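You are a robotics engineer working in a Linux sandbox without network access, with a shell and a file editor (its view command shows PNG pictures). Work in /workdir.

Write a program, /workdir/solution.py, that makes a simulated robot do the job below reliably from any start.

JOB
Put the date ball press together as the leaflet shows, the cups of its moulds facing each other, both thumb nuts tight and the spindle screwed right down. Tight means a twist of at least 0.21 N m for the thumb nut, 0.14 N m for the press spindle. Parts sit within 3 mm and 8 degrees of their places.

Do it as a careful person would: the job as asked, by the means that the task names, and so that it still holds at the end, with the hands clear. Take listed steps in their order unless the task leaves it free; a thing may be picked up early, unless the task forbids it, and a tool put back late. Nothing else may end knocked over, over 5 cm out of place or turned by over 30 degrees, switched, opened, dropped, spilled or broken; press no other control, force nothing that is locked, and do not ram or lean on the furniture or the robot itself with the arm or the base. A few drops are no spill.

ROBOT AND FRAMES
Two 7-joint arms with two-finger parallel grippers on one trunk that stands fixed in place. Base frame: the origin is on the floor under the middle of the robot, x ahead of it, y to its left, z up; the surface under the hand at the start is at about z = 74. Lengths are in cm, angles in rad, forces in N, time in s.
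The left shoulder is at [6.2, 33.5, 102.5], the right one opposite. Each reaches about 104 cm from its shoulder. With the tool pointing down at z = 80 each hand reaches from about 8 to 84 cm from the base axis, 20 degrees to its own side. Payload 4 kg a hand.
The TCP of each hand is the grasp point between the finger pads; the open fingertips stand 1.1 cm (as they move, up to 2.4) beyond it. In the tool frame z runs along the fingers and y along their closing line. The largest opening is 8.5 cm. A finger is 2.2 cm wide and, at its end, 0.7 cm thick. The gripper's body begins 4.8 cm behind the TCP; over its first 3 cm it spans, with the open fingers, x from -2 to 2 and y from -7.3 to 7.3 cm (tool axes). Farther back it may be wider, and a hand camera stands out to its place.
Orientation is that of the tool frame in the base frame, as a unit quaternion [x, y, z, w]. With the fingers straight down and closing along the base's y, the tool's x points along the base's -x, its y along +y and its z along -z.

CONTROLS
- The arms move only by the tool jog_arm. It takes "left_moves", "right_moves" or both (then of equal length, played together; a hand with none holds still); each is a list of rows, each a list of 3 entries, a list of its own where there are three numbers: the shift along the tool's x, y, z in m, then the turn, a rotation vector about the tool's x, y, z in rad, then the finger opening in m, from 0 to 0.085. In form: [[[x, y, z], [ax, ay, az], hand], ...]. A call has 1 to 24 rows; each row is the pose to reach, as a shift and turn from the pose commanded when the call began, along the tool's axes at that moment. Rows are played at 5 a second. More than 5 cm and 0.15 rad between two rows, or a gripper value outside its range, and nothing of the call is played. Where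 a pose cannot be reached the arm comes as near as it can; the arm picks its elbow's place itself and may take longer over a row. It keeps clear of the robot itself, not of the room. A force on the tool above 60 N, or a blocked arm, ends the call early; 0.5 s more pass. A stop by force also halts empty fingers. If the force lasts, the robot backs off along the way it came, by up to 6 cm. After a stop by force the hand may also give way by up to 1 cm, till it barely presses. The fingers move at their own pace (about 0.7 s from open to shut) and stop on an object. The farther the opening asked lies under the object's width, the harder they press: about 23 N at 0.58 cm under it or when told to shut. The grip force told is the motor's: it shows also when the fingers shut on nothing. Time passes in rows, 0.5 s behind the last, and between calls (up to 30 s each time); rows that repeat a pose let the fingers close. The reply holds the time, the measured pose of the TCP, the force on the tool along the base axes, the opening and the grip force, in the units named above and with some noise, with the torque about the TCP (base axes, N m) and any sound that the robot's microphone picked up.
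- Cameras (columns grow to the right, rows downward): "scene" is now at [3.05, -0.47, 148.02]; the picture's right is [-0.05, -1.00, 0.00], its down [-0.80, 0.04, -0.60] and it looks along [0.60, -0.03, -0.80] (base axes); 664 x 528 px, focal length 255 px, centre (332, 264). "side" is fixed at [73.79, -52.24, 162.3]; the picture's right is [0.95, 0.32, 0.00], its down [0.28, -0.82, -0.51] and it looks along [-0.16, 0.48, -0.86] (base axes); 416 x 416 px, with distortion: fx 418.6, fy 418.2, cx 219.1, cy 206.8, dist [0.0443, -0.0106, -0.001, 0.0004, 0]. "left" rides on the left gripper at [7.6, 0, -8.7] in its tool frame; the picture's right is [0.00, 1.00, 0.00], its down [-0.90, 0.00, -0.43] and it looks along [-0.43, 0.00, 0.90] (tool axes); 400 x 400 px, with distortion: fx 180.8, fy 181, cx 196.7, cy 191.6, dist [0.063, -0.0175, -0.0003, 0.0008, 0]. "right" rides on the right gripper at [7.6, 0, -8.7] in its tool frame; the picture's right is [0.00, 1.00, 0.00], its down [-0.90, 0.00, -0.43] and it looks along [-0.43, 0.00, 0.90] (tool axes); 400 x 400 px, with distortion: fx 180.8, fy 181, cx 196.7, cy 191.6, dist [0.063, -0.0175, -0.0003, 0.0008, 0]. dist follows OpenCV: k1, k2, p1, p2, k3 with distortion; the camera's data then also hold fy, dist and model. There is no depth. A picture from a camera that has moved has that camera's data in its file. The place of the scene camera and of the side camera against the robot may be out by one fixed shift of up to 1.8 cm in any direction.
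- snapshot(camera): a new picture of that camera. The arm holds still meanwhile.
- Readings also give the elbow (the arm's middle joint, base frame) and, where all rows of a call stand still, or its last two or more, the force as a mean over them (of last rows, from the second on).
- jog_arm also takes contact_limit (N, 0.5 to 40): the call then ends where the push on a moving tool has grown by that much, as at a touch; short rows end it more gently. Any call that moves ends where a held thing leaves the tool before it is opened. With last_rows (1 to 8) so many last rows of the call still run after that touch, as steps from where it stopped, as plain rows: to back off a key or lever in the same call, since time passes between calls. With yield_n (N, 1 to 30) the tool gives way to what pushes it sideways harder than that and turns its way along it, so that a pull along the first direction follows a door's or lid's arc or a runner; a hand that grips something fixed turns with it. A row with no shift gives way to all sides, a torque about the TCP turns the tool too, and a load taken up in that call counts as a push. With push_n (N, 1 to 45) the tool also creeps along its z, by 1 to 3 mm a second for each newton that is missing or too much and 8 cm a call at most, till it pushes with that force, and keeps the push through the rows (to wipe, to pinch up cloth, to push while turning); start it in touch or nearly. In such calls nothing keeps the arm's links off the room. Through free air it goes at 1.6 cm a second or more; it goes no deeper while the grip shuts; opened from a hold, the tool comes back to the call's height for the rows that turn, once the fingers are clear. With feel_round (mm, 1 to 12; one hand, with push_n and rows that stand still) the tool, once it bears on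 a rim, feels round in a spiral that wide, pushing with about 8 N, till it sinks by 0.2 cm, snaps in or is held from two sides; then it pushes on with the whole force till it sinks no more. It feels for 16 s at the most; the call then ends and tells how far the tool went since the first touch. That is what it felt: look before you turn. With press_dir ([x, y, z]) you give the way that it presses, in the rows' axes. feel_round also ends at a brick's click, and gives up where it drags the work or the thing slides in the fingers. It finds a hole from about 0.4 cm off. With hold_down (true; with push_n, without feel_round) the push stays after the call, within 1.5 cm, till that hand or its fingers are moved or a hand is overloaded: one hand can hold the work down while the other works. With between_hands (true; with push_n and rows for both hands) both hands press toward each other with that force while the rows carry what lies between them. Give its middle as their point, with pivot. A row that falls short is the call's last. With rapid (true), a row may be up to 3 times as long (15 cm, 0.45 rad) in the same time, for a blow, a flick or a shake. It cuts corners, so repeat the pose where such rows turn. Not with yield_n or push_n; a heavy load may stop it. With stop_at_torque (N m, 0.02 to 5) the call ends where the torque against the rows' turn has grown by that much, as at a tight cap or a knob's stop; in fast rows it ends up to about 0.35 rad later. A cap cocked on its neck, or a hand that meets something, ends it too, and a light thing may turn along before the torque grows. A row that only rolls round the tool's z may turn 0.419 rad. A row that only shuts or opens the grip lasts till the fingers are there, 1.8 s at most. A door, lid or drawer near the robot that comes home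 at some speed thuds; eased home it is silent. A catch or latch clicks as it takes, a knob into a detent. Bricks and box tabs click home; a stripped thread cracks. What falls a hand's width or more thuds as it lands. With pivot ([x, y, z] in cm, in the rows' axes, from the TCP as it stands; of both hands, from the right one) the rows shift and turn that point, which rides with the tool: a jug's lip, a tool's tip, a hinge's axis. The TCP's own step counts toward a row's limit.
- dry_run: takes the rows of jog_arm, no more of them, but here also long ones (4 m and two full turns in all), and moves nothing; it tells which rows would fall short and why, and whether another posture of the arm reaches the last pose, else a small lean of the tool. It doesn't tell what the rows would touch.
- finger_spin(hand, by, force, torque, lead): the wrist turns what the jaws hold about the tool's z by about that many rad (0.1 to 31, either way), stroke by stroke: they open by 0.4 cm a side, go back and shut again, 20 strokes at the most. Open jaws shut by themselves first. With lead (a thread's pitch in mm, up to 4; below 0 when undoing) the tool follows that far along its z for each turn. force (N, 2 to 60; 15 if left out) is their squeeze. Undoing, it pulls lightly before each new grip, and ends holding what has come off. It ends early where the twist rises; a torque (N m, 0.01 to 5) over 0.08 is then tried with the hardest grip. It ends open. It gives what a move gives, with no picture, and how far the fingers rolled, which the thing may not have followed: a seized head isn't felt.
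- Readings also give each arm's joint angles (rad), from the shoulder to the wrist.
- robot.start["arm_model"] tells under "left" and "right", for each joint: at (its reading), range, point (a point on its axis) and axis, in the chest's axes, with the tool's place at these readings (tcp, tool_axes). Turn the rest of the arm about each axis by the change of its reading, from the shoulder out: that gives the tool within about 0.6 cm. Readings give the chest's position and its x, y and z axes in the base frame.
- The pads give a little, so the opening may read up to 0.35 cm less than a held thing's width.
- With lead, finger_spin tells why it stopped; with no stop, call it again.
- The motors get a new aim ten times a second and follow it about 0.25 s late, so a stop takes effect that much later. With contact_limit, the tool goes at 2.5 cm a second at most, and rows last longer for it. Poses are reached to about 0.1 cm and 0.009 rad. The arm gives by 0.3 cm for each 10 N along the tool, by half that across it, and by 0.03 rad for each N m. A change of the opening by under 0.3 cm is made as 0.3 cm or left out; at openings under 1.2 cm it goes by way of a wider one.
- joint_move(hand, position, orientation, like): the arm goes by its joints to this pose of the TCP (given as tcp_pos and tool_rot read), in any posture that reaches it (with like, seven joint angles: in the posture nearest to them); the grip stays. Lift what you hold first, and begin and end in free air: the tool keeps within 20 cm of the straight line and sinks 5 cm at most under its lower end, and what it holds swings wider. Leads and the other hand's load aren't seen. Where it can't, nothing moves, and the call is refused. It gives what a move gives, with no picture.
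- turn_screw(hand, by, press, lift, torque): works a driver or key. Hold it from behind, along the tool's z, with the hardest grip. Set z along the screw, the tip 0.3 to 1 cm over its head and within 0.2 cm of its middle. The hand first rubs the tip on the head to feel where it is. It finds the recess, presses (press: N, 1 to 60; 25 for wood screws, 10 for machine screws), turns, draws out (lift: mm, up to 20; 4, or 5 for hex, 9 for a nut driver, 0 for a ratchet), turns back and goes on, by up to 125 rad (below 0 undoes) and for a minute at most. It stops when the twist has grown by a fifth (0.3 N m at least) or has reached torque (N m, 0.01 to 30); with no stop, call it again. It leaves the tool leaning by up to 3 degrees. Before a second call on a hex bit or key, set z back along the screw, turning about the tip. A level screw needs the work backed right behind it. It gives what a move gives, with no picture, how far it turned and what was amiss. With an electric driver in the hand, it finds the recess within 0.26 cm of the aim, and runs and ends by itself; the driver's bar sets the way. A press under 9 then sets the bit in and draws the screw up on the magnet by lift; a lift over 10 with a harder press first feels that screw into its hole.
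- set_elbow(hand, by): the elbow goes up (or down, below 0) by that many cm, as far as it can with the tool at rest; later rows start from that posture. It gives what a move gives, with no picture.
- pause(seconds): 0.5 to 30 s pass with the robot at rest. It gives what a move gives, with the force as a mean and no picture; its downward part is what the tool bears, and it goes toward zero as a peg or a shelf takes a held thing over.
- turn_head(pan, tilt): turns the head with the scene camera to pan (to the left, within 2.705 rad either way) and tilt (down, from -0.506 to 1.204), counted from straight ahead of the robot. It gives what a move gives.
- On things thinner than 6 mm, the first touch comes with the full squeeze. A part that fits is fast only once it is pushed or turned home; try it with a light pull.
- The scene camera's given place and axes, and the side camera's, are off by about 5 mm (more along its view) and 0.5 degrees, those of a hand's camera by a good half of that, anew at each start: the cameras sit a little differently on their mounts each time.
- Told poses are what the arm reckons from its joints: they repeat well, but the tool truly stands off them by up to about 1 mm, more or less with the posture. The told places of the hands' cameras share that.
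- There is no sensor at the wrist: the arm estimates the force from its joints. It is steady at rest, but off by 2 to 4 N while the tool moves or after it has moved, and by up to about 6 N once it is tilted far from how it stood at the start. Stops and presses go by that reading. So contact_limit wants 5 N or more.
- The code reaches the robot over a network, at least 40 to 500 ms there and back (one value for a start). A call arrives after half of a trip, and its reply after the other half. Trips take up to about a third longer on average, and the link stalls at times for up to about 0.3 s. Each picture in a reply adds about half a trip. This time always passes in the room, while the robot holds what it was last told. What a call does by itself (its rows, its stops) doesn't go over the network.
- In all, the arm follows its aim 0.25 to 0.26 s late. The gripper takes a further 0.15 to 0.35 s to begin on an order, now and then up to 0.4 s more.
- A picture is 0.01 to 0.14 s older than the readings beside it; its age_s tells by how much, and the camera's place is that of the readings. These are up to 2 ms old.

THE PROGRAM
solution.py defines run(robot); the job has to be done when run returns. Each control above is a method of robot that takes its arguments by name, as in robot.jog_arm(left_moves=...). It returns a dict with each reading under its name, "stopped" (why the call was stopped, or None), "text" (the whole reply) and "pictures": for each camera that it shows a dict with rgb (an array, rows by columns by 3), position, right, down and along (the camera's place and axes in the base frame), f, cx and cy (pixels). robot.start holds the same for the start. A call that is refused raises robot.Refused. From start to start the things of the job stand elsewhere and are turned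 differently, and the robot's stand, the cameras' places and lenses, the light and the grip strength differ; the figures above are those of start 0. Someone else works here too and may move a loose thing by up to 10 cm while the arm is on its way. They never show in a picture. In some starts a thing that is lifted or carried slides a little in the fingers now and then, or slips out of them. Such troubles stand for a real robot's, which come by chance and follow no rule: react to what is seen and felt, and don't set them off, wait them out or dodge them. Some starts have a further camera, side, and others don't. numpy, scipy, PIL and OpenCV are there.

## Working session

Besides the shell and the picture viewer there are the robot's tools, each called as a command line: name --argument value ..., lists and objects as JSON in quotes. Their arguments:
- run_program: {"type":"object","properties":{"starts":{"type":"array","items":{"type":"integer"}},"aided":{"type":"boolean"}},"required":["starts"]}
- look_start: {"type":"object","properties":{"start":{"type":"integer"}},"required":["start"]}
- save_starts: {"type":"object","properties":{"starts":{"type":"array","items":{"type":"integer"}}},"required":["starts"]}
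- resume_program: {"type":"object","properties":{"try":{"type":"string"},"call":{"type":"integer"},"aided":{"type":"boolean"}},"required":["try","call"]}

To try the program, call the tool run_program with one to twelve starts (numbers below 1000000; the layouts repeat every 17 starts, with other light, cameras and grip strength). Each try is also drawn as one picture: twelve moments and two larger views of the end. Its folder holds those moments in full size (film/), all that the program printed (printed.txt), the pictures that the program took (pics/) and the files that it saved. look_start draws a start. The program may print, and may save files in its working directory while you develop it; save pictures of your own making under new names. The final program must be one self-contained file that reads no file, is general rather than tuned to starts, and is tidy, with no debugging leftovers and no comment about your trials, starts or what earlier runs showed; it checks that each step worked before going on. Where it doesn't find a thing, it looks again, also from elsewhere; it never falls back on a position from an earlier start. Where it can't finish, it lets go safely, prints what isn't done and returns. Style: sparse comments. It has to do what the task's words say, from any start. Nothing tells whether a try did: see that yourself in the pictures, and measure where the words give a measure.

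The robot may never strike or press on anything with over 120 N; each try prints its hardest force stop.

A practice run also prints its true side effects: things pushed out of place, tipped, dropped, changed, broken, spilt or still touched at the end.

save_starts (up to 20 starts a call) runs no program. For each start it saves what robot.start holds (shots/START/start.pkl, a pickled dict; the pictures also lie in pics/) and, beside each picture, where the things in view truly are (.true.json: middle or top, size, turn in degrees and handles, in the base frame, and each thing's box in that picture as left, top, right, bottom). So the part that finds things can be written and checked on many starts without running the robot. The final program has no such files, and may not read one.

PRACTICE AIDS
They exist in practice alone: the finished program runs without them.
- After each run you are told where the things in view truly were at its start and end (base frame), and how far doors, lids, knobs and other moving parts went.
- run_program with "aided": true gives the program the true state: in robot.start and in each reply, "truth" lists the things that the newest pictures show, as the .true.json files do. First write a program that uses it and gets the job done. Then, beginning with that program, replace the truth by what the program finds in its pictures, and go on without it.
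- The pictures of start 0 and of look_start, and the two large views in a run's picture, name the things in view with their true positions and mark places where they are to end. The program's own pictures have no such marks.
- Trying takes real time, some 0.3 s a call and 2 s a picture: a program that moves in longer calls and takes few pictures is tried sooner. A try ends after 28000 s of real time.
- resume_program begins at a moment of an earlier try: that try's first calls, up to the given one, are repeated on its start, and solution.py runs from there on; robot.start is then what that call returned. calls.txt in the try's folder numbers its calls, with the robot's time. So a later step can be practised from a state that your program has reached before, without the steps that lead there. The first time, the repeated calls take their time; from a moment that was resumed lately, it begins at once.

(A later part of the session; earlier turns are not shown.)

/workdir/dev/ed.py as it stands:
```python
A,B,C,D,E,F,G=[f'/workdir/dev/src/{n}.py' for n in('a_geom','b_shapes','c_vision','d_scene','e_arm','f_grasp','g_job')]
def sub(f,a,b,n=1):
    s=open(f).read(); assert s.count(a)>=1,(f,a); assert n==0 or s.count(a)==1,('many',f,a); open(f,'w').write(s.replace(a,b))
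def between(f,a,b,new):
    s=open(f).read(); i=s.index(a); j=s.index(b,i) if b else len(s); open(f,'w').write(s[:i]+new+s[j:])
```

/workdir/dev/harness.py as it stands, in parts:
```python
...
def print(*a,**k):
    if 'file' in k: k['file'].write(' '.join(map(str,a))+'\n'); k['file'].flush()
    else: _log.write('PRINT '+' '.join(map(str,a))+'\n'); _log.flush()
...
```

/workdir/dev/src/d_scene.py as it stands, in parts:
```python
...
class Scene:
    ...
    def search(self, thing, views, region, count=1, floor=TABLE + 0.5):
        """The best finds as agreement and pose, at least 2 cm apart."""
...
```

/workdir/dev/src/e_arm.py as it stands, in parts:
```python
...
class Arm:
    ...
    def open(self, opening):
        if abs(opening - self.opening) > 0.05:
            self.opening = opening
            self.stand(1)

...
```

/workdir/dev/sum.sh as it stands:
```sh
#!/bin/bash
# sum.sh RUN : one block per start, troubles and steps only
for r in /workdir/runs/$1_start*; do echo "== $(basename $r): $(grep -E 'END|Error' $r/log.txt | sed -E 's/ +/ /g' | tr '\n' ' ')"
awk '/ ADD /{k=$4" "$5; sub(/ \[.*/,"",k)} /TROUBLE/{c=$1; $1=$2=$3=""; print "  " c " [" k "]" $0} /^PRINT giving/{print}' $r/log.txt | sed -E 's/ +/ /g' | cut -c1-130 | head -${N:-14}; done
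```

run_program --starts '[87,88,89,90,91,92,93,94,95,96,97,98]' --aided true

```text
start 87: the program ran to its end; ended at 1377 s after 432 calls; force stops 0; side effects: none; picture: runs/032_start87/film.png
truly, at the start (base frame, cm): press base middle [68.0, 1.9, 80.1], turned -140.0 degrees; lower mould middle [45.8, 29.4, 75.6], turned -113.0 degrees; upper mould middle [63.7, 28.4, 76.2], turned -89.0 degrees; bridge bar middle [57.8, 26.7, 76.1], turned 96.0 degrees; coil spring middle [72.0, -14.7, 75.2], turned -41.0 degrees; coil spring middle [69.4, -27.4, 76.2], turned 42.0 degrees; thumb nut middle [67.8, -20.1, 75.7], turned 121.0 degrees; thumb nut middle [64.2, -25.6, 75.7], turned -74.0 degrees; press spindle middle [57.7, -23.0, 78.3], turned 85.0 degrees; peg board middle [65.2, -23.7, 75.6], turned -95.0 degrees; mould board middle [63.4, 28.4, 74.5], turned -89.0 degrees
truly, at the end (base frame, cm): press base middle [48.3, -0.1, 80.1], turned 177.0 degrees; lower mould middle [48.3, -0.1, 76.9], turned 177.0 degrees; upper mould middle [48.3, 0.0, 81.6], turned -3.0 degrees; bridge bar middle [48.2, -0.1, 84.9], turned 177.0 degrees; coil spring middle [56.1, -0.5, 79.2], turned -34.0 degrees; coil spring middle [40.5, 0.3, 79.2], turned 49.0 degrees; thumb nut middle [56.0, -0.5, 85.9], turned 89.0 degrees; thumb nut middle [40.5, 0.3, 85.9], turned -134.0 degrees; press spindle middle [48.2, -0.1, 86.3], turned 67.0 degrees; mould board middle [63.4, 28.4, 74.5], turned -89.0 degrees; peg board middle [65.2, -23.7, 75.6], turned -95.0 degrees

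start 88: the program ran to its end; ended at 1493 s after 430 calls; force stops 0; side effects: none; picture: runs/032_start88/film.png
truly, at the start (base frame, cm): press base middle [60.0, 0.2, 80.1], turned 111.0 degrees; lower mould middle [42.2, 24.8, 75.8], turned 156.0 degrees; upper mould middle [59.6, 25.9, 76.2], turned -88.0 degrees; bridge bar middle [73.8, 34.3, 75.8], turned -120.0 degrees; coil spring middle [74.1, -20.7, 74.9], turned 90.0 degrees; coil spring middle [66.4, -33.4, 75.2], turned -107.0 degrees; thumb nut middle [63.2, -14.7, 75.3], turned -101.0 degrees; thumb nut middle [56.2, -25.6, 75.7], turned 167.0 degrees; press spindle middle [48.3, -22.7, 77.5], turned -10.0 degrees; mould board middle [59.3, 25.9, 74.5], turned -88.0 degrees; peg board middle [59.5, -24.0, 75.6], turned -90.0 degrees; leaflet middle [88.4, 0.2, 87.3], turned -89.0 degrees
truly, at the end (base frame, cm): press base middle [47.7, -0.6, 80.1], turned 161.0 degrees; lower mould middle [47.8, -0.6, 76.9], turned 161.0 degrees; upper mould middle [47.8, -0.6, 81.6], turned -19.0 degrees; bridge bar middle [47.7, -0.6, 84.9], turned 161.0 degrees; coil spring middle [55.0, -3.2, 79.2], turned -65.0 degrees; coil spring middle [40.4, 1.9, 79.2], turned -113.0 degrees; thumb nut middle [55.1, -3.1, 85.9], turned -110.0 degrees; thumb nut middle [40.3, 1.9, 85.9], turned 140.0 degrees; press spindle middle [47.7, -0.6, 86.3], turned -70.0 degrees; mould board middle [59.3, 25.9, 74.5], turned -88.0 degrees; peg board middle [59.5, -24.0, 75.6], turned -90.0 degrees

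start 89: the program ran to its end; ended at 1465 s after 462 calls; force stops 0; side effects: none; picture: runs/032_start89/film.png
truly, at the start (base frame, cm): press base middle [62.6, -4.9, 80.1], turned 74.0 degrees; lower mould middle [50.0, 25.0, 75.8], turned -9.0 degrees; upper mould middle [66.2, 24.4, 76.2], turned -98.0 degrees; bridge bar middle [78.5, 16.0, 75.8], turned -94.0 degrees; coil spring middle [50.6, -25.6, 75.2], turned 0.0 degrees; coil spring middle [75.8, -32.0, 76.2], turned 70.0 degrees; thumb nut middle [60.5, -23.3, 75.7], turned 24.0 degrees; thumb nut middle [64.7, -38.5, 74.9], turned 13.0 degrees; press spindle middle [57.0, -29.0, 78.3], turned 90.0 degrees; mould board middle [65.9, 24.4, 74.5], turned -98.0 degrees; peg board middle [64.5, -29.0, 75.6], turned -90.0 degrees
truly, at the end (base frame, cm): press base middle [47.9, 0.7, 80.1], turned 5.0 degrees; lower mould middle [47.9, 0.6, 76.9], turned 5.0 degrees; upper mould middle [47.8, 0.6, 81.6], turned -175.0 degrees; bridge bar middle [47.9, 0.6, 84.9], turned -175.0 degrees; coil spring middle [55.6, 1.5, 79.2], turned 3.0 degrees; coil spring middle [40.1, -0.1, 79.2], turned 69.0 degrees; thumb nut middle [55.6, 1.4, 85.9], turned -1.0 degrees; thumb nut middle [40.1, -0.1, 85.9], turned -16.0 degrees; press spindle middle [47.9, 0.6, 86.3], turned 95.0 degrees; peg board middle [64.5, -29.0, 75.6], turned -90.0 degrees; mould board middle [65.9, 24.4, 74.5], turned -98.0 degrees

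start 90: the program ran to its end; ended at 1515 s after 453 calls; force stops 0; side effects: none; picture: runs/032_start90/film.png
truly, at the start (base frame, cm): press base middle [67.1, 5.4, 80.1], turned 15.0 degrees; lower mould middle [56.2, 34.6, 76.1], turned -107.0 degrees; upper mould middle [64.6, 32.0, 76.2], turned -107.0 degrees; bridge bar middle [76.3, 37.1, 76.1], turned 100.0 degrees; coil spring middle [60.1, -7.4, 76.2], turned 155.0 degrees; coil spring middle [49.2, -15.8, 74.9], turned 90.0 degrees; thumb nut middle [62.6, -11.8, 75.7], turned 73.0 degrees; thumb nut middle [65.0, -18.5, 75.7], turned 90.0 degrees; press spindle middle [57.0, -14.0, 78.3], turned 90.0 degrees; peg board middle [64.5, -14.0, 75.6], turned -90.0 degrees; mould board middle [64.3, 32.1, 74.5], turned -107.0 degrees
truly, at the end (base frame, cm): press base middle [48.1, 8.6, 80.1], turned -11.0 degrees; lower mould middle [48.1, 8.7, 76.9], turned 169.0 degrees; upper mould middle [48.0, 8.6, 81.6], turned 169.0 degrees; bridge bar middle [48.0, 8.6, 84.9], turned 169.0 degrees; coil spring middle [55.7, 7.2, 79.2], turned 151.0 degrees; coil spring middle [40.5, 10.1, 79.2], turned 68.0 degrees; thumb nut middle [40.4, 10.1, 85.9], turned 60.0 degrees; thumb nut middle [55.7, 7.2, 85.9], turned 68.0 degrees; press spindle middle [48.0, 8.6, 86.3], turned 83.0 degrees; mould board middle [64.3, 32.1, 74.5], turned -107.0 degrees

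start 91: the program ran to its end; ended at 1501 s after 428 calls; force stops 0; side effects: none; picture: runs/032_start91/film.png
truly, at the start (base frame, cm): press base middle [58.9, 0.3, 80.1], turned 169.0 degrees; lower mould middle [47.3, 24.3, 76.1], turned 118.0 degrees; upper mould middle [59.5, 25.6, 76.2], turned -88.0 degrees; bridge bar middle [72.8, 31.9, 76.0], turned 130.0 degrees; coil spring middle [61.3, -17.8, 76.2], turned -23.0 degrees; coil spring middle [74.0, -23.2, 74.9], turned -83.0 degrees; thumb nut middle [52.1, -21.1, 75.7], turned -159.0 degrees; thumb nut middle [62.9, -25.7, 75.7], turned 174.0 degrees; press spindle middle [45.4, -25.7, 76.5], turned -118.0 degrees; mould board middle [59.2, 25.6, 74.5], turned -88.0 degrees; peg board middle [59.4, -25.4, 75.6], turned -81.0 degrees; leaflet middle [86.7, -10.1, 87.3], turned -87.0 degrees
truly, at the end (base frame, cm): press base middle [48.4, 0.2, 80.1], turned -179.0 degrees; lower mould middle [48.3, 0.2, 76.9], turned -179.0 degrees; upper mould middle [48.4, 0.2, 81.6], turned 1.0 degrees; bridge bar middle [48.4, 0.2, 84.9], turned -179.0 degrees; coil spring middle [56.1, 0.4, 79.2], turned -25.0 degrees; coil spring middle [40.5, 0.1, 79.2], turned -78.0 degrees; thumb nut middle [56.2, 0.4, 85.9], turned 160.0 degrees; thumb nut middle [40.6, 0.0, 85.9], turned 160.0 degrees; press spindle middle [48.4, 0.2, 86.3], turned 11.0 degrees; mould board middle [59.2, 25.6, 74.5], turned -88.0 degrees; peg board middle [59.4, -25.4, 75.6], turned -81.0 degrees

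start 92: the program ran to its end; ended at 1449 s after 458 calls; force stops 0; side effects: none; picture: runs/032_start92/film.png
truly, at the start (base frame, cm): press base middle [69.4, 9.0, 80.1], turned -176.0 degrees; lower mould middle [49.2, 30.2, 75.9], turned 166.0 degrees; upper mould middle [63.9, 29.4, 76.2], turned -88.0 degrees; bridge bar middle [70.9, 36.0, 76.1], turned -78.0 degrees; coil spring middle [74.7, -26.5, 75.2], turned -168.0 degrees; coil spring middle [70.3, -18.1, 76.2], turned -142.0 degrees; thumb nut middle [65.5, -13.3, 75.7], turned 95.0 degrees; thumb nut middle [66.1, -27.2, 74.9], turned -153.0 degrees; press spindle middle [54.6, -20.2, 77.5], turned 60.0 degrees; peg board middle [63.8, -17.8, 75.6], turned -85.0 degrees; mould board middle [63.6, 29.4, 74.5], turned -88.0 degrees
truly, at the end (base frame, cm): press base middle [47.9, 2.9, 80.1], turned -160.0 degrees; lower mould middle [48.0, 2.8, 76.9], turned -160.0 degrees; upper mould middle [48.0, 2.9, 81.6], turned -159.0 degrees; bridge bar middle [48.0, 2.9, 84.9], turned -160.0 degrees; coil spring middle [40.7, 0.2, 79.2], turned -173.0 degrees; coil spring middle [55.3, 5.6, 79.2], turned -150.0 degrees; thumb nut middle [55.3, 5.6, 85.9], turned 85.0 degrees; thumb nut middle [40.6, 0.2, 85.9], turned -176.0 degrees; press spindle middle [48.0, 2.9, 86.3], turned -38.0 degrees; mould board middle [63.6, 29.4, 74.5], turned -88.0 degrees

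start 93: the program ran to its end; ended at 1418 s after 436 calls; force stops 0; side effects: none; picture: runs/032_start93/film.png
truly, at the start (base frame, cm): press base middle [56.7, 10.8, 80.1], turned -56.0 degrees; lower mould middle [45.3, 44.3, 75.8], turned 15.0 degrees; upper mould middle [61.5, 40.1, 76.2], turned -101.0 degrees; bridge bar middle [72.3, 48.1, 76.1], turned -82.0 degrees; coil spring middle [63.7, -15.3, 76.2], turned -14.0 degrees; coil spring middle [72.3, -17.5, 76.2], turned 26.0 degrees; thumb nut middle [58.6, -11.1, 75.7], turned 164.0 degrees; thumb nut middle [63.1, -20.3, 75.7], turned 62.0 degrees; press spindle middle [48.4, -15.3, 77.5], turned -146.0 degrees; peg board middle [59.5, -12.9, 75.6], turned -81.0 degrees; mould board middle [61.2, 40.1, 74.5], turned -101.0 degrees
truly, at the end (base frame, cm): press base middle [48.0, 6.4, 80.1], turned -10.0 degrees; lower mould middle [48.0, 6.5, 76.9], turned -10.0 degrees; upper mould middle [48.0, 6.5, 81.6], turned 170.0 degrees; bridge bar middle [48.0, 6.4, 84.9], turned -10.0 degrees; coil spring middle [40.4, 7.8, 79.2], turned -16.0 degrees; coil spring middle [55.6, 5.1, 79.2], turned 27.0 degrees; thumb nut middle [40.3, 7.8, 85.9], turned 153.0 degrees; thumb nut middle [55.7, 5.1, 85.9], turned 39.0 degrees; press spindle middle [48.0, 6.4, 86.3], turned 156.0 degrees; mould board middle [61.2, 40.1, 74.5], turned -101.0 degrees

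start 94: the program ran to its end; ended at 1509 s after 429 calls; force stops 0; side effects: none; picture: runs/032_start94/film.png
truly, at the start (base frame, cm): press base middle [69.3, 5.2, 80.1], turned 91.0 degrees; lower mould middle [50.1, 33.3, 75.9], turned -140.0 degrees; upper mould middle [65.3, 34.6, 76.2], turned -78.0 degrees; bridge bar middle [73.4, 36.3, 76.1], turned -78.0 degrees; coil spring middle [76.3, -18.1, 76.2], turned -24.0 degrees; coil spring middle [60.6, -14.8, 76.2], turned 137.0 degrees; thumb nut middle [68.1, -15.1, 75.7], turned 74.0 degrees; thumb nut middle [65.7, -24.2, 75.7], turned -25.0 degrees; press spindle middle [54.7, -18.7, 77.4], turned 34.0 degrees; peg board middle [64.1, -17.5, 75.6], turned -89.0 degrees; mould board middle [65.1, 34.6, 74.5], turned -78.0 degrees
truly, at the end (base frame, cm): press base middle [47.8, 8.7, 80.1], turned 164.0 degrees; lower mould middle [47.8, 8.6, 76.9], turned 164.0 degrees; upper mould middle [47.8, 8.7, 81.6], turned -17.0 degrees; bridge bar middle [47.8, 8.7, 84.9], turned -16.0 degrees; coil spring middle [55.3, 6.4, 79.2], turned -20.0 degrees; coil spring middle [40.3, 10.8, 79.2], turned 133.0 degrees; thumb nut middle [55.3, 6.5, 85.9], turned 52.0 degrees; thumb nut middle [40.3, 10.9, 85.9], turned -83.0 degrees; press spindle middle [47.8, 8.7, 86.3], turned 9.0 degrees; mould board middle [65.1, 34.6, 74.5], turned -78.0 degrees

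start 95: the program ran to its end; ended at 1511 s after 466 calls; force stops 0; side effects: none; picture: runs/032_start95/film.png
truly, at the start (base frame, cm): press base middle [62.5, -0.5, 80.1], turned -99.0 degrees; lower mould middle [42.9, 28.1, 75.8], turned -17.0 degrees; upper mould middle [60.5, 29.0, 76.2], turned -94.0 degrees; bridge bar middle [74.2, 20.0, 75.5], turned 80.0 degrees; coil spring middle [44.5, -24.2, 74.9], turned -89.0 degrees; coil spring middle [66.9, -24.7, 76.2], turned 84.0 degrees; thumb nut middle [62.4, -19.4, 75.7], turned 5.0 degrees; thumb nut middle [61.3, -33.8, 74.9], turned 76.0 degrees; press spindle middle [59.3, -23.6, 77.5], turned 40.0 degrees; peg board middle [59.6, -24.2, 75.6], turned -89.0 degrees; mould board middle [60.2, 29.0, 74.5], turned -94.0 degrees
truly, at the end (base frame, cm): press base middle [47.7, 2.3, 80.1], turned -163.0 degrees; lower mould middle [47.7, 2.3, 76.9], turned 17.0 degrees; upper mould middle [47.7, 2.4, 81.6], turned -163.0 degrees; bridge bar middle [47.8, 2.3, 84.9], turned 17.0 degrees; coil spring middle [55.1, 4.5, 79.2], turned -116.0 degrees; coil spring middle [40.2, 0.0, 79.2], turned 72.0 degrees; thumb nut middle [40.2, 0.1, 85.9], turned -27.0 degrees; thumb nut middle [55.2, 4.5, 85.9], turned 80.0 degrees; press spindle middle [47.8, 2.3, 86.3], turned -57.0 degrees; mould board middle [60.2, 29.0, 74.5], turned -94.0 degrees; peg board middle [59.6, -24.2, 75.6], turned -89.0 degrees

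start 96: the program ran to its end; ended at 1464 s after 430 calls; force stops 0; side effects: none; picture: runs/032_start96/film.png
truly, at the start (base frame, cm): press base middle [63.1, 2.3, 80.1], turned -151.0 degrees; lower mould middle [44.2, 28.9, 75.6], turned 93.0 degrees; upper mould middle [60.2, 28.6, 76.2], turned -82.0 degrees; bridge bar middle [72.1, 29.4, 76.1], turned -115.0 degrees; coil spring middle [73.3, -24.9, 75.2], turned -128.0 degrees; coil spring middle [68.5, -34.8, 74.9], turned 171.0 degrees; thumb nut middle [64.7, -17.5, 75.7], turned 180.0 degrees; thumb nut middle [63.5, -26.0, 75.7], turned 56.0 degrees; press spindle middle [46.2, -20.8, 77.5], turned 82.0 degrees; mould board middle [59.9, 28.6, 74.5], turned -82.0 degrees; peg board middle [60.0, -22.4, 75.6], turned -99.0 degrees
truly, at the end (base frame, cm): press base middle [47.8, 0.2, 80.1], turned -177.0 degrees; lower mould middle [47.8, 0.2, 76.9], turned -176.0 degrees; upper mould middle [47.8, 0.3, 81.6], turned 3.0 degrees; bridge bar middle [47.9, 0.3, 84.9], turned -177.0 degrees; coil spring middle [40.0, -0.2, 79.2], turned -122.0 degrees; coil spring middle [55.6, 0.7, 79.2], turned 136.0 degrees; thumb nut middle [40.0, -0.2, 85.9], turned 141.0 degrees; thumb nut middle [55.6, 0.7, 85.9], turned 32.0 degrees; press spindle middle [47.9, 0.3, 86.3], turned 136.0 degrees; mould board middle [59.9, 28.6, 74.5], turned -82.0 degrees; peg board middle [60.0, -22.4, 75.6], turned -99.0 degrees

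start 97: the program ran to its end; ended at 1467 s after 437 calls; force stops 0; side effects: none; picture: runs/032_start97/film.png
truly, at the start (base frame, cm): press base middle [63.7, -5.4, 80.1], turned 4.0 degrees; lower mould middle [48.0, 26.9, 75.7], turned 82.0 degrees; upper mould middle [63.1, 21.4, 76.2], turned -110.0 degrees; bridge bar middle [75.0, 27.2, 76.1], turned 77.0 degrees; coil spring middle [73.4, -31.6, 76.2], turned 19.0 degrees; coil spring middle [77.4, -37.2, 74.9], turned -101.0 degrees; thumb nut middle [65.5, -26.4, 75.7], turned 78.0 degrees; thumb nut middle [65.6, -38.5, 75.7], turned 91.0 degrees; press spindle middle [53.4, -29.9, 77.5], turned 23.0 degrees; peg board middle [64.1, -30.7, 75.6], turned -102.0 degrees; mould board middle [62.8, 21.5, 74.5], turned -110.0 degrees
truly, at the end (base frame, cm): press base middle [48.4, -2.0, 80.1], turned -13.0 degrees; lower mould middle [48.4, -1.9, 76.9], turned 167.0 degrees; upper mould middle [48.3, -2.0, 81.6], turned 167.0 degrees; bridge bar middle [48.5, -1.9, 84.9], turned 167.0 degrees; coil spring middle [40.8, -0.1, 79.2], turned 34.0 degrees; coil spring middle [56.0, -3.7, 79.2], turned 178.0 degrees; thumb nut middle [40.8, -0.2, 85.9], turned 51.0 degrees; thumb nut middle [56.0, -3.7, 85.9], turned 51.0 degrees; press spindle middle [48.5, -1.9, 86.3], turned -54.0 degrees; peg board middle [64.1, -30.7, 75.6], turned -102.0 degrees; mould board middle [62.8, 21.5, 74.5], turned -110.0 degrees

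start 98: the program ran to its end; ended at 1350 s after 427 calls; force stops 0; side effects: none; picture: runs/032_start98/film.png
truly, at the start (base frame, cm): press base middle [67.3, -14.0, 80.1], turned -20.0 degrees; lower mould middle [52.6, 24.0, 75.1], turned 94.0 degrees; upper mould middle [72.6, 18.1, 76.2], turned 85.0 degrees; bridge bar middle [78.5, 20.1, 76.1], turned -93.0 degrees; coil spring middle [83.4, -34.9, 75.2], turned -10.0 degrees; coil spring middle [71.0, -33.6, 76.2], turned 82.0 degrees; thumb nut middle [70.0, -29.4, 75.7], turned 90.0 degrees; thumb nut middle [70.0, -38.5, 75.7], turned 90.0 degrees; press spindle middle [57.9, -32.0, 77.5], turned 142.0 degrees; mould board middle [70.0, 20.6, 74.5], turned -93.0 degrees; peg board middle [69.5, -34.0, 75.6], turned -90.0 degrees
truly, at the end (base frame, cm): press base middle [47.6, -3.8, 80.1], turned -28.0 degrees; lower mould middle [47.6, -3.8, 76.9], turned 152.0 degrees; upper mould middle [47.6, -3.8, 81.6], turned 151.0 degrees; bridge bar middle [47.6, -3.8, 84.9], turned -28.0 degrees; coil spring middle [54.4, -7.5, 79.2], turned -6.0 degrees; coil spring middle [40.6, 0.0, 79.2], turned 85.0 degrees; thumb nut middle [54.4, -7.5, 85.9], turned 70.0 degrees; thumb nut middle [40.7, -0.1, 85.9], turned 54.0 degrees; press spindle middle [47.6, -3.8, 86.3], turned -107.0 degrees; peg board middle [69.5, -34.0, 75.6], turned -90.0 degrees
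```

```bash
cd /workdir; N=10 dev/sum.sh 032; cat > dev/t35.py <<'EOF'
import glob,re,collections,sys,numpy as np
Q=collections.defaultdict(list); ends=collections.Counter(); last=[]
for f in sorted(sum((glob.glob(f'runs/{r}_start*/log.txt') for r in sys.argv[1:]),[])):
    L=open(f).read().split('\n'); spins=[]
    for l in L:
        if 'finger_spin' in l: spins.append((float(re.search(r'rolled: (-?[\d.]+)',l).group(1)),'twist' in l))
        elif spins and ' height ' in l:
            ends[tuple(s[1] for s in spins[-2:])]+=1; last.append((spins[-1][0],sum(s[0] for s in spins))); spins=[]
        m=re.search(r' height (\S+) q([\d.]+) (\w+)',l)
        if m: Q['height',m.group(3),m.group(1)!='None'].append(float(m.group(2)))
        m=re.search(r' again q([\d.]+) (\w+)',l)
        if m: Q['again',m.group(2),True].append(float(m.group(1)))
        m=re.search(r' press q([\d.]+)',l)
        if m: Q['press','',True].append(float(m.group(1)))
for k in sorted(Q): print(k,len(Q[k]),'min %.2f p5 %.2f med %.2f max %.2f'%(min(Q[k]),np.percentile(Q[k],5),np.median(Q[k]),max(Q[k])))
print(ends); a=np.array(last); print('last spin',np.percentile(a[:,0],[0,50,95,100]),'total',np.percentile(a[:,1],[0,5,50,95,100]))
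EOF
python3 dev/t35.py 028 030 031 032
```

```text
== 032_start87:  432 1376.9 END done 8 cpu 68 real 1727 
== 032_start88:  430 1492.6 END done 8 cpu 68 real 1849 
== 032_start89:  461 1464.9 END done 8 cpu 71 real 1791 
 249 [bar] the bar has to be laid down for a better grasp (q0.64)
 250 [bar] reach: joint_move was refused: it found no way there; nothing moved (q0.64)
 253 [bar] the bar slipped out of the fingers (q0.64)
 271 [bar] the bar slipped out of the fingers (q0.89)
== 032_start90:  453 1515.3 END done 8 cpu 71 real 1801 
 109 [lower mould] the lower mould slipped out of the fingers (q0.98)
== 032_start91:  428 1500.5 END done 8 cpu 65 real 1775 
== 032_start92:  458 1449.3 END done 8 cpu 76 real 1840 
 106 [lower mould] the lower mould slipped out of the fingers (q0.97)
 159 [spring] the fingers closed to 0.0 cm on the spring (q0.69)
== 032_start93:  436 1417.7 END done 8 cpu 65 real 1689 
== 032_start94:  429 1509.2 END done 8 cpu 72 real 1831 
== 032_start95:  466 1510.8 END done 8 cpu 73 real 1857 
 260 [bar] the bar has to be laid down for a better grasp (q0.30)
== 032_start96:  430 1463.5 END done 8 cpu 66 real 1720 
== 032_start97:  437 1466.6 END done 8 cpu 67 real 1777 
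 329 [nut] the nut is no longer where it was (q0.00)
== 032_start98:  427 1349.8 END done 8 cpu 65 real 1669 
('again', 'bar', True) 74 min 0.55 p5 0.73 med 0.87 max 0.95
('again', 'base', True) 48 min 0.46 p5 0.59 med 0.83 max 0.93
('again', 'lower', True) 65 min 0.90 p5 0.95 med 0.98 max 0.99
('again', 'nut', True) 130 min 0.33 p5 0.61 med 0.78 max 0.93
('again', 'spindle', True) 48 min 0.32 p5 0.42 med 0.60 max 0.75
('again', 'spring', True) 111 min 0.38 p5 0.46 med 0.65 max 0.84
('again', 'upper', True) 58 min 0.93 p5 0.94 med 0.96 max 0.98
('height', 'bar', False) 3 min 0.14 p5 0.16 med 0.38 max 0.38
('height', 'bar', True) 48 min 0.53 p5 0.57 med 0.69 max 0.76
('height', 'lower', False) 5 min 0.11 p5 0.11 med 0.12 max 0.14
('height', 'lower', True) 48 min 0.83 p5 0.90 med 0.95 max 0.97
('height', 'nut', False) 9 min 0.00 p5 0.00 med 0.00 max 0.00
('height', 'nut', True) 186 min 0.43 p5 0.72 med 0.82 max 0.92
('height', 'spindle', False) 11 min 0.01 p5 0.01 med 0.01 max 0.02
('height', 'spindle', True) 90 min 0.54 p5 0.62 med 0.72 max 0.84
('height', 'spring', False) 3 min 0.29 p5 0.29 med 0.29 max 0.30
('height', 'spring', True) 96 min 0.46 p5 0.49 med 0.58 max 0.78
('height', 'upper', False) 5 min 0.03 p5 0.03 med 0.04 max 0.07
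('height', 'upper', True) 48 min 0.76 p5 0.79 med 0.85 max 0.94
('press', '', True) 552 min 0.37 p5 0.56 med 0.70 max 0.90
Counter({(True, True): 119, (True, False): 19})
last spin [0.017 0.035 0.995 0.995] total [37.07  37.193 38.03  39.2   46.285]
```

```bash
cd /workdir && ls dev dev/src runs | head -150 && wc -l dev/src/*
```

```text
dev:
base0.py
base1.py
base2.py
build.sh
cam0.py
data.py
e1.py
e10.py
e11.py
e12.py
e13.py
e14.py
e15.py
e2.py
e3.py
e4.py
e5.py
e6.py
e6b.py
e7.py
e7b.py
e8.py
e8b.py
e9.py
ed.py
g1.py
harness.py
kin.py
lib.py
mode.txt
mont.py
old_gather_solution.py
sets.py
show.sh
src
sum.sh
t0.py
t1.py
t10.py
t11.py
t12.py
t13.py
t14.py
t15.py
t16.py
t17.py
t18.py
t19.py
t2.py
t20.py
t21.py
t22.py
t23.py
t24.py
t25.py
t26.py
t27.py
t28.py
t29.py
t3.py
t30.py
t31.py
t32.py
t33.py
t34.py
t35.py
t4.py
t5.py
t6.py
t7.py
t8.py
t9.py

dev/src:
a_geom.py
b_shapes.py
c_vision.py
d_scene.py
e_arm.py
f_grasp.py
g_job.py

runs:
002_start4
003_start4
004_start4
005_start4
006_start4
007_start4
008_start4
009_start4
010_start4
011_start4
012_start4
013_start4
014_start4
015_start4
016_start4
017_start4
018_start4
019_start21
019_start22
020_start21
020_start30
021_start34
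021_start35
021_start36
021_start37
021_start39
021_start40
021_start41
021_start44
021_start45
021_start47
021_start48
021_start50
022_start34
022_start36
022_start37
022_start39
022_start48
022_start50
023_start34
023_start37
023_start50
024_start34
024_start35
024_start36
024_start37
024_start38
024_start39
024_start40
024_start41
024_start44
024_start47
024_start48
024_start50
025_start36
025_start37
025_start39
025_start40
025_start41
025_start42
025_start43
025_start44
025_start45
025_start46
025_start47
025_start49
  122 dev/src/a_geom.py
  222 dev/src/b_shapes.py
  321 dev/src/c_vision.py
  210 dev/src/d_scene.py
  337 dev/src/e_arm.py
   97 dev/src/f_grasp.py
  466 dev/src/g_job.py
 1775 total
```

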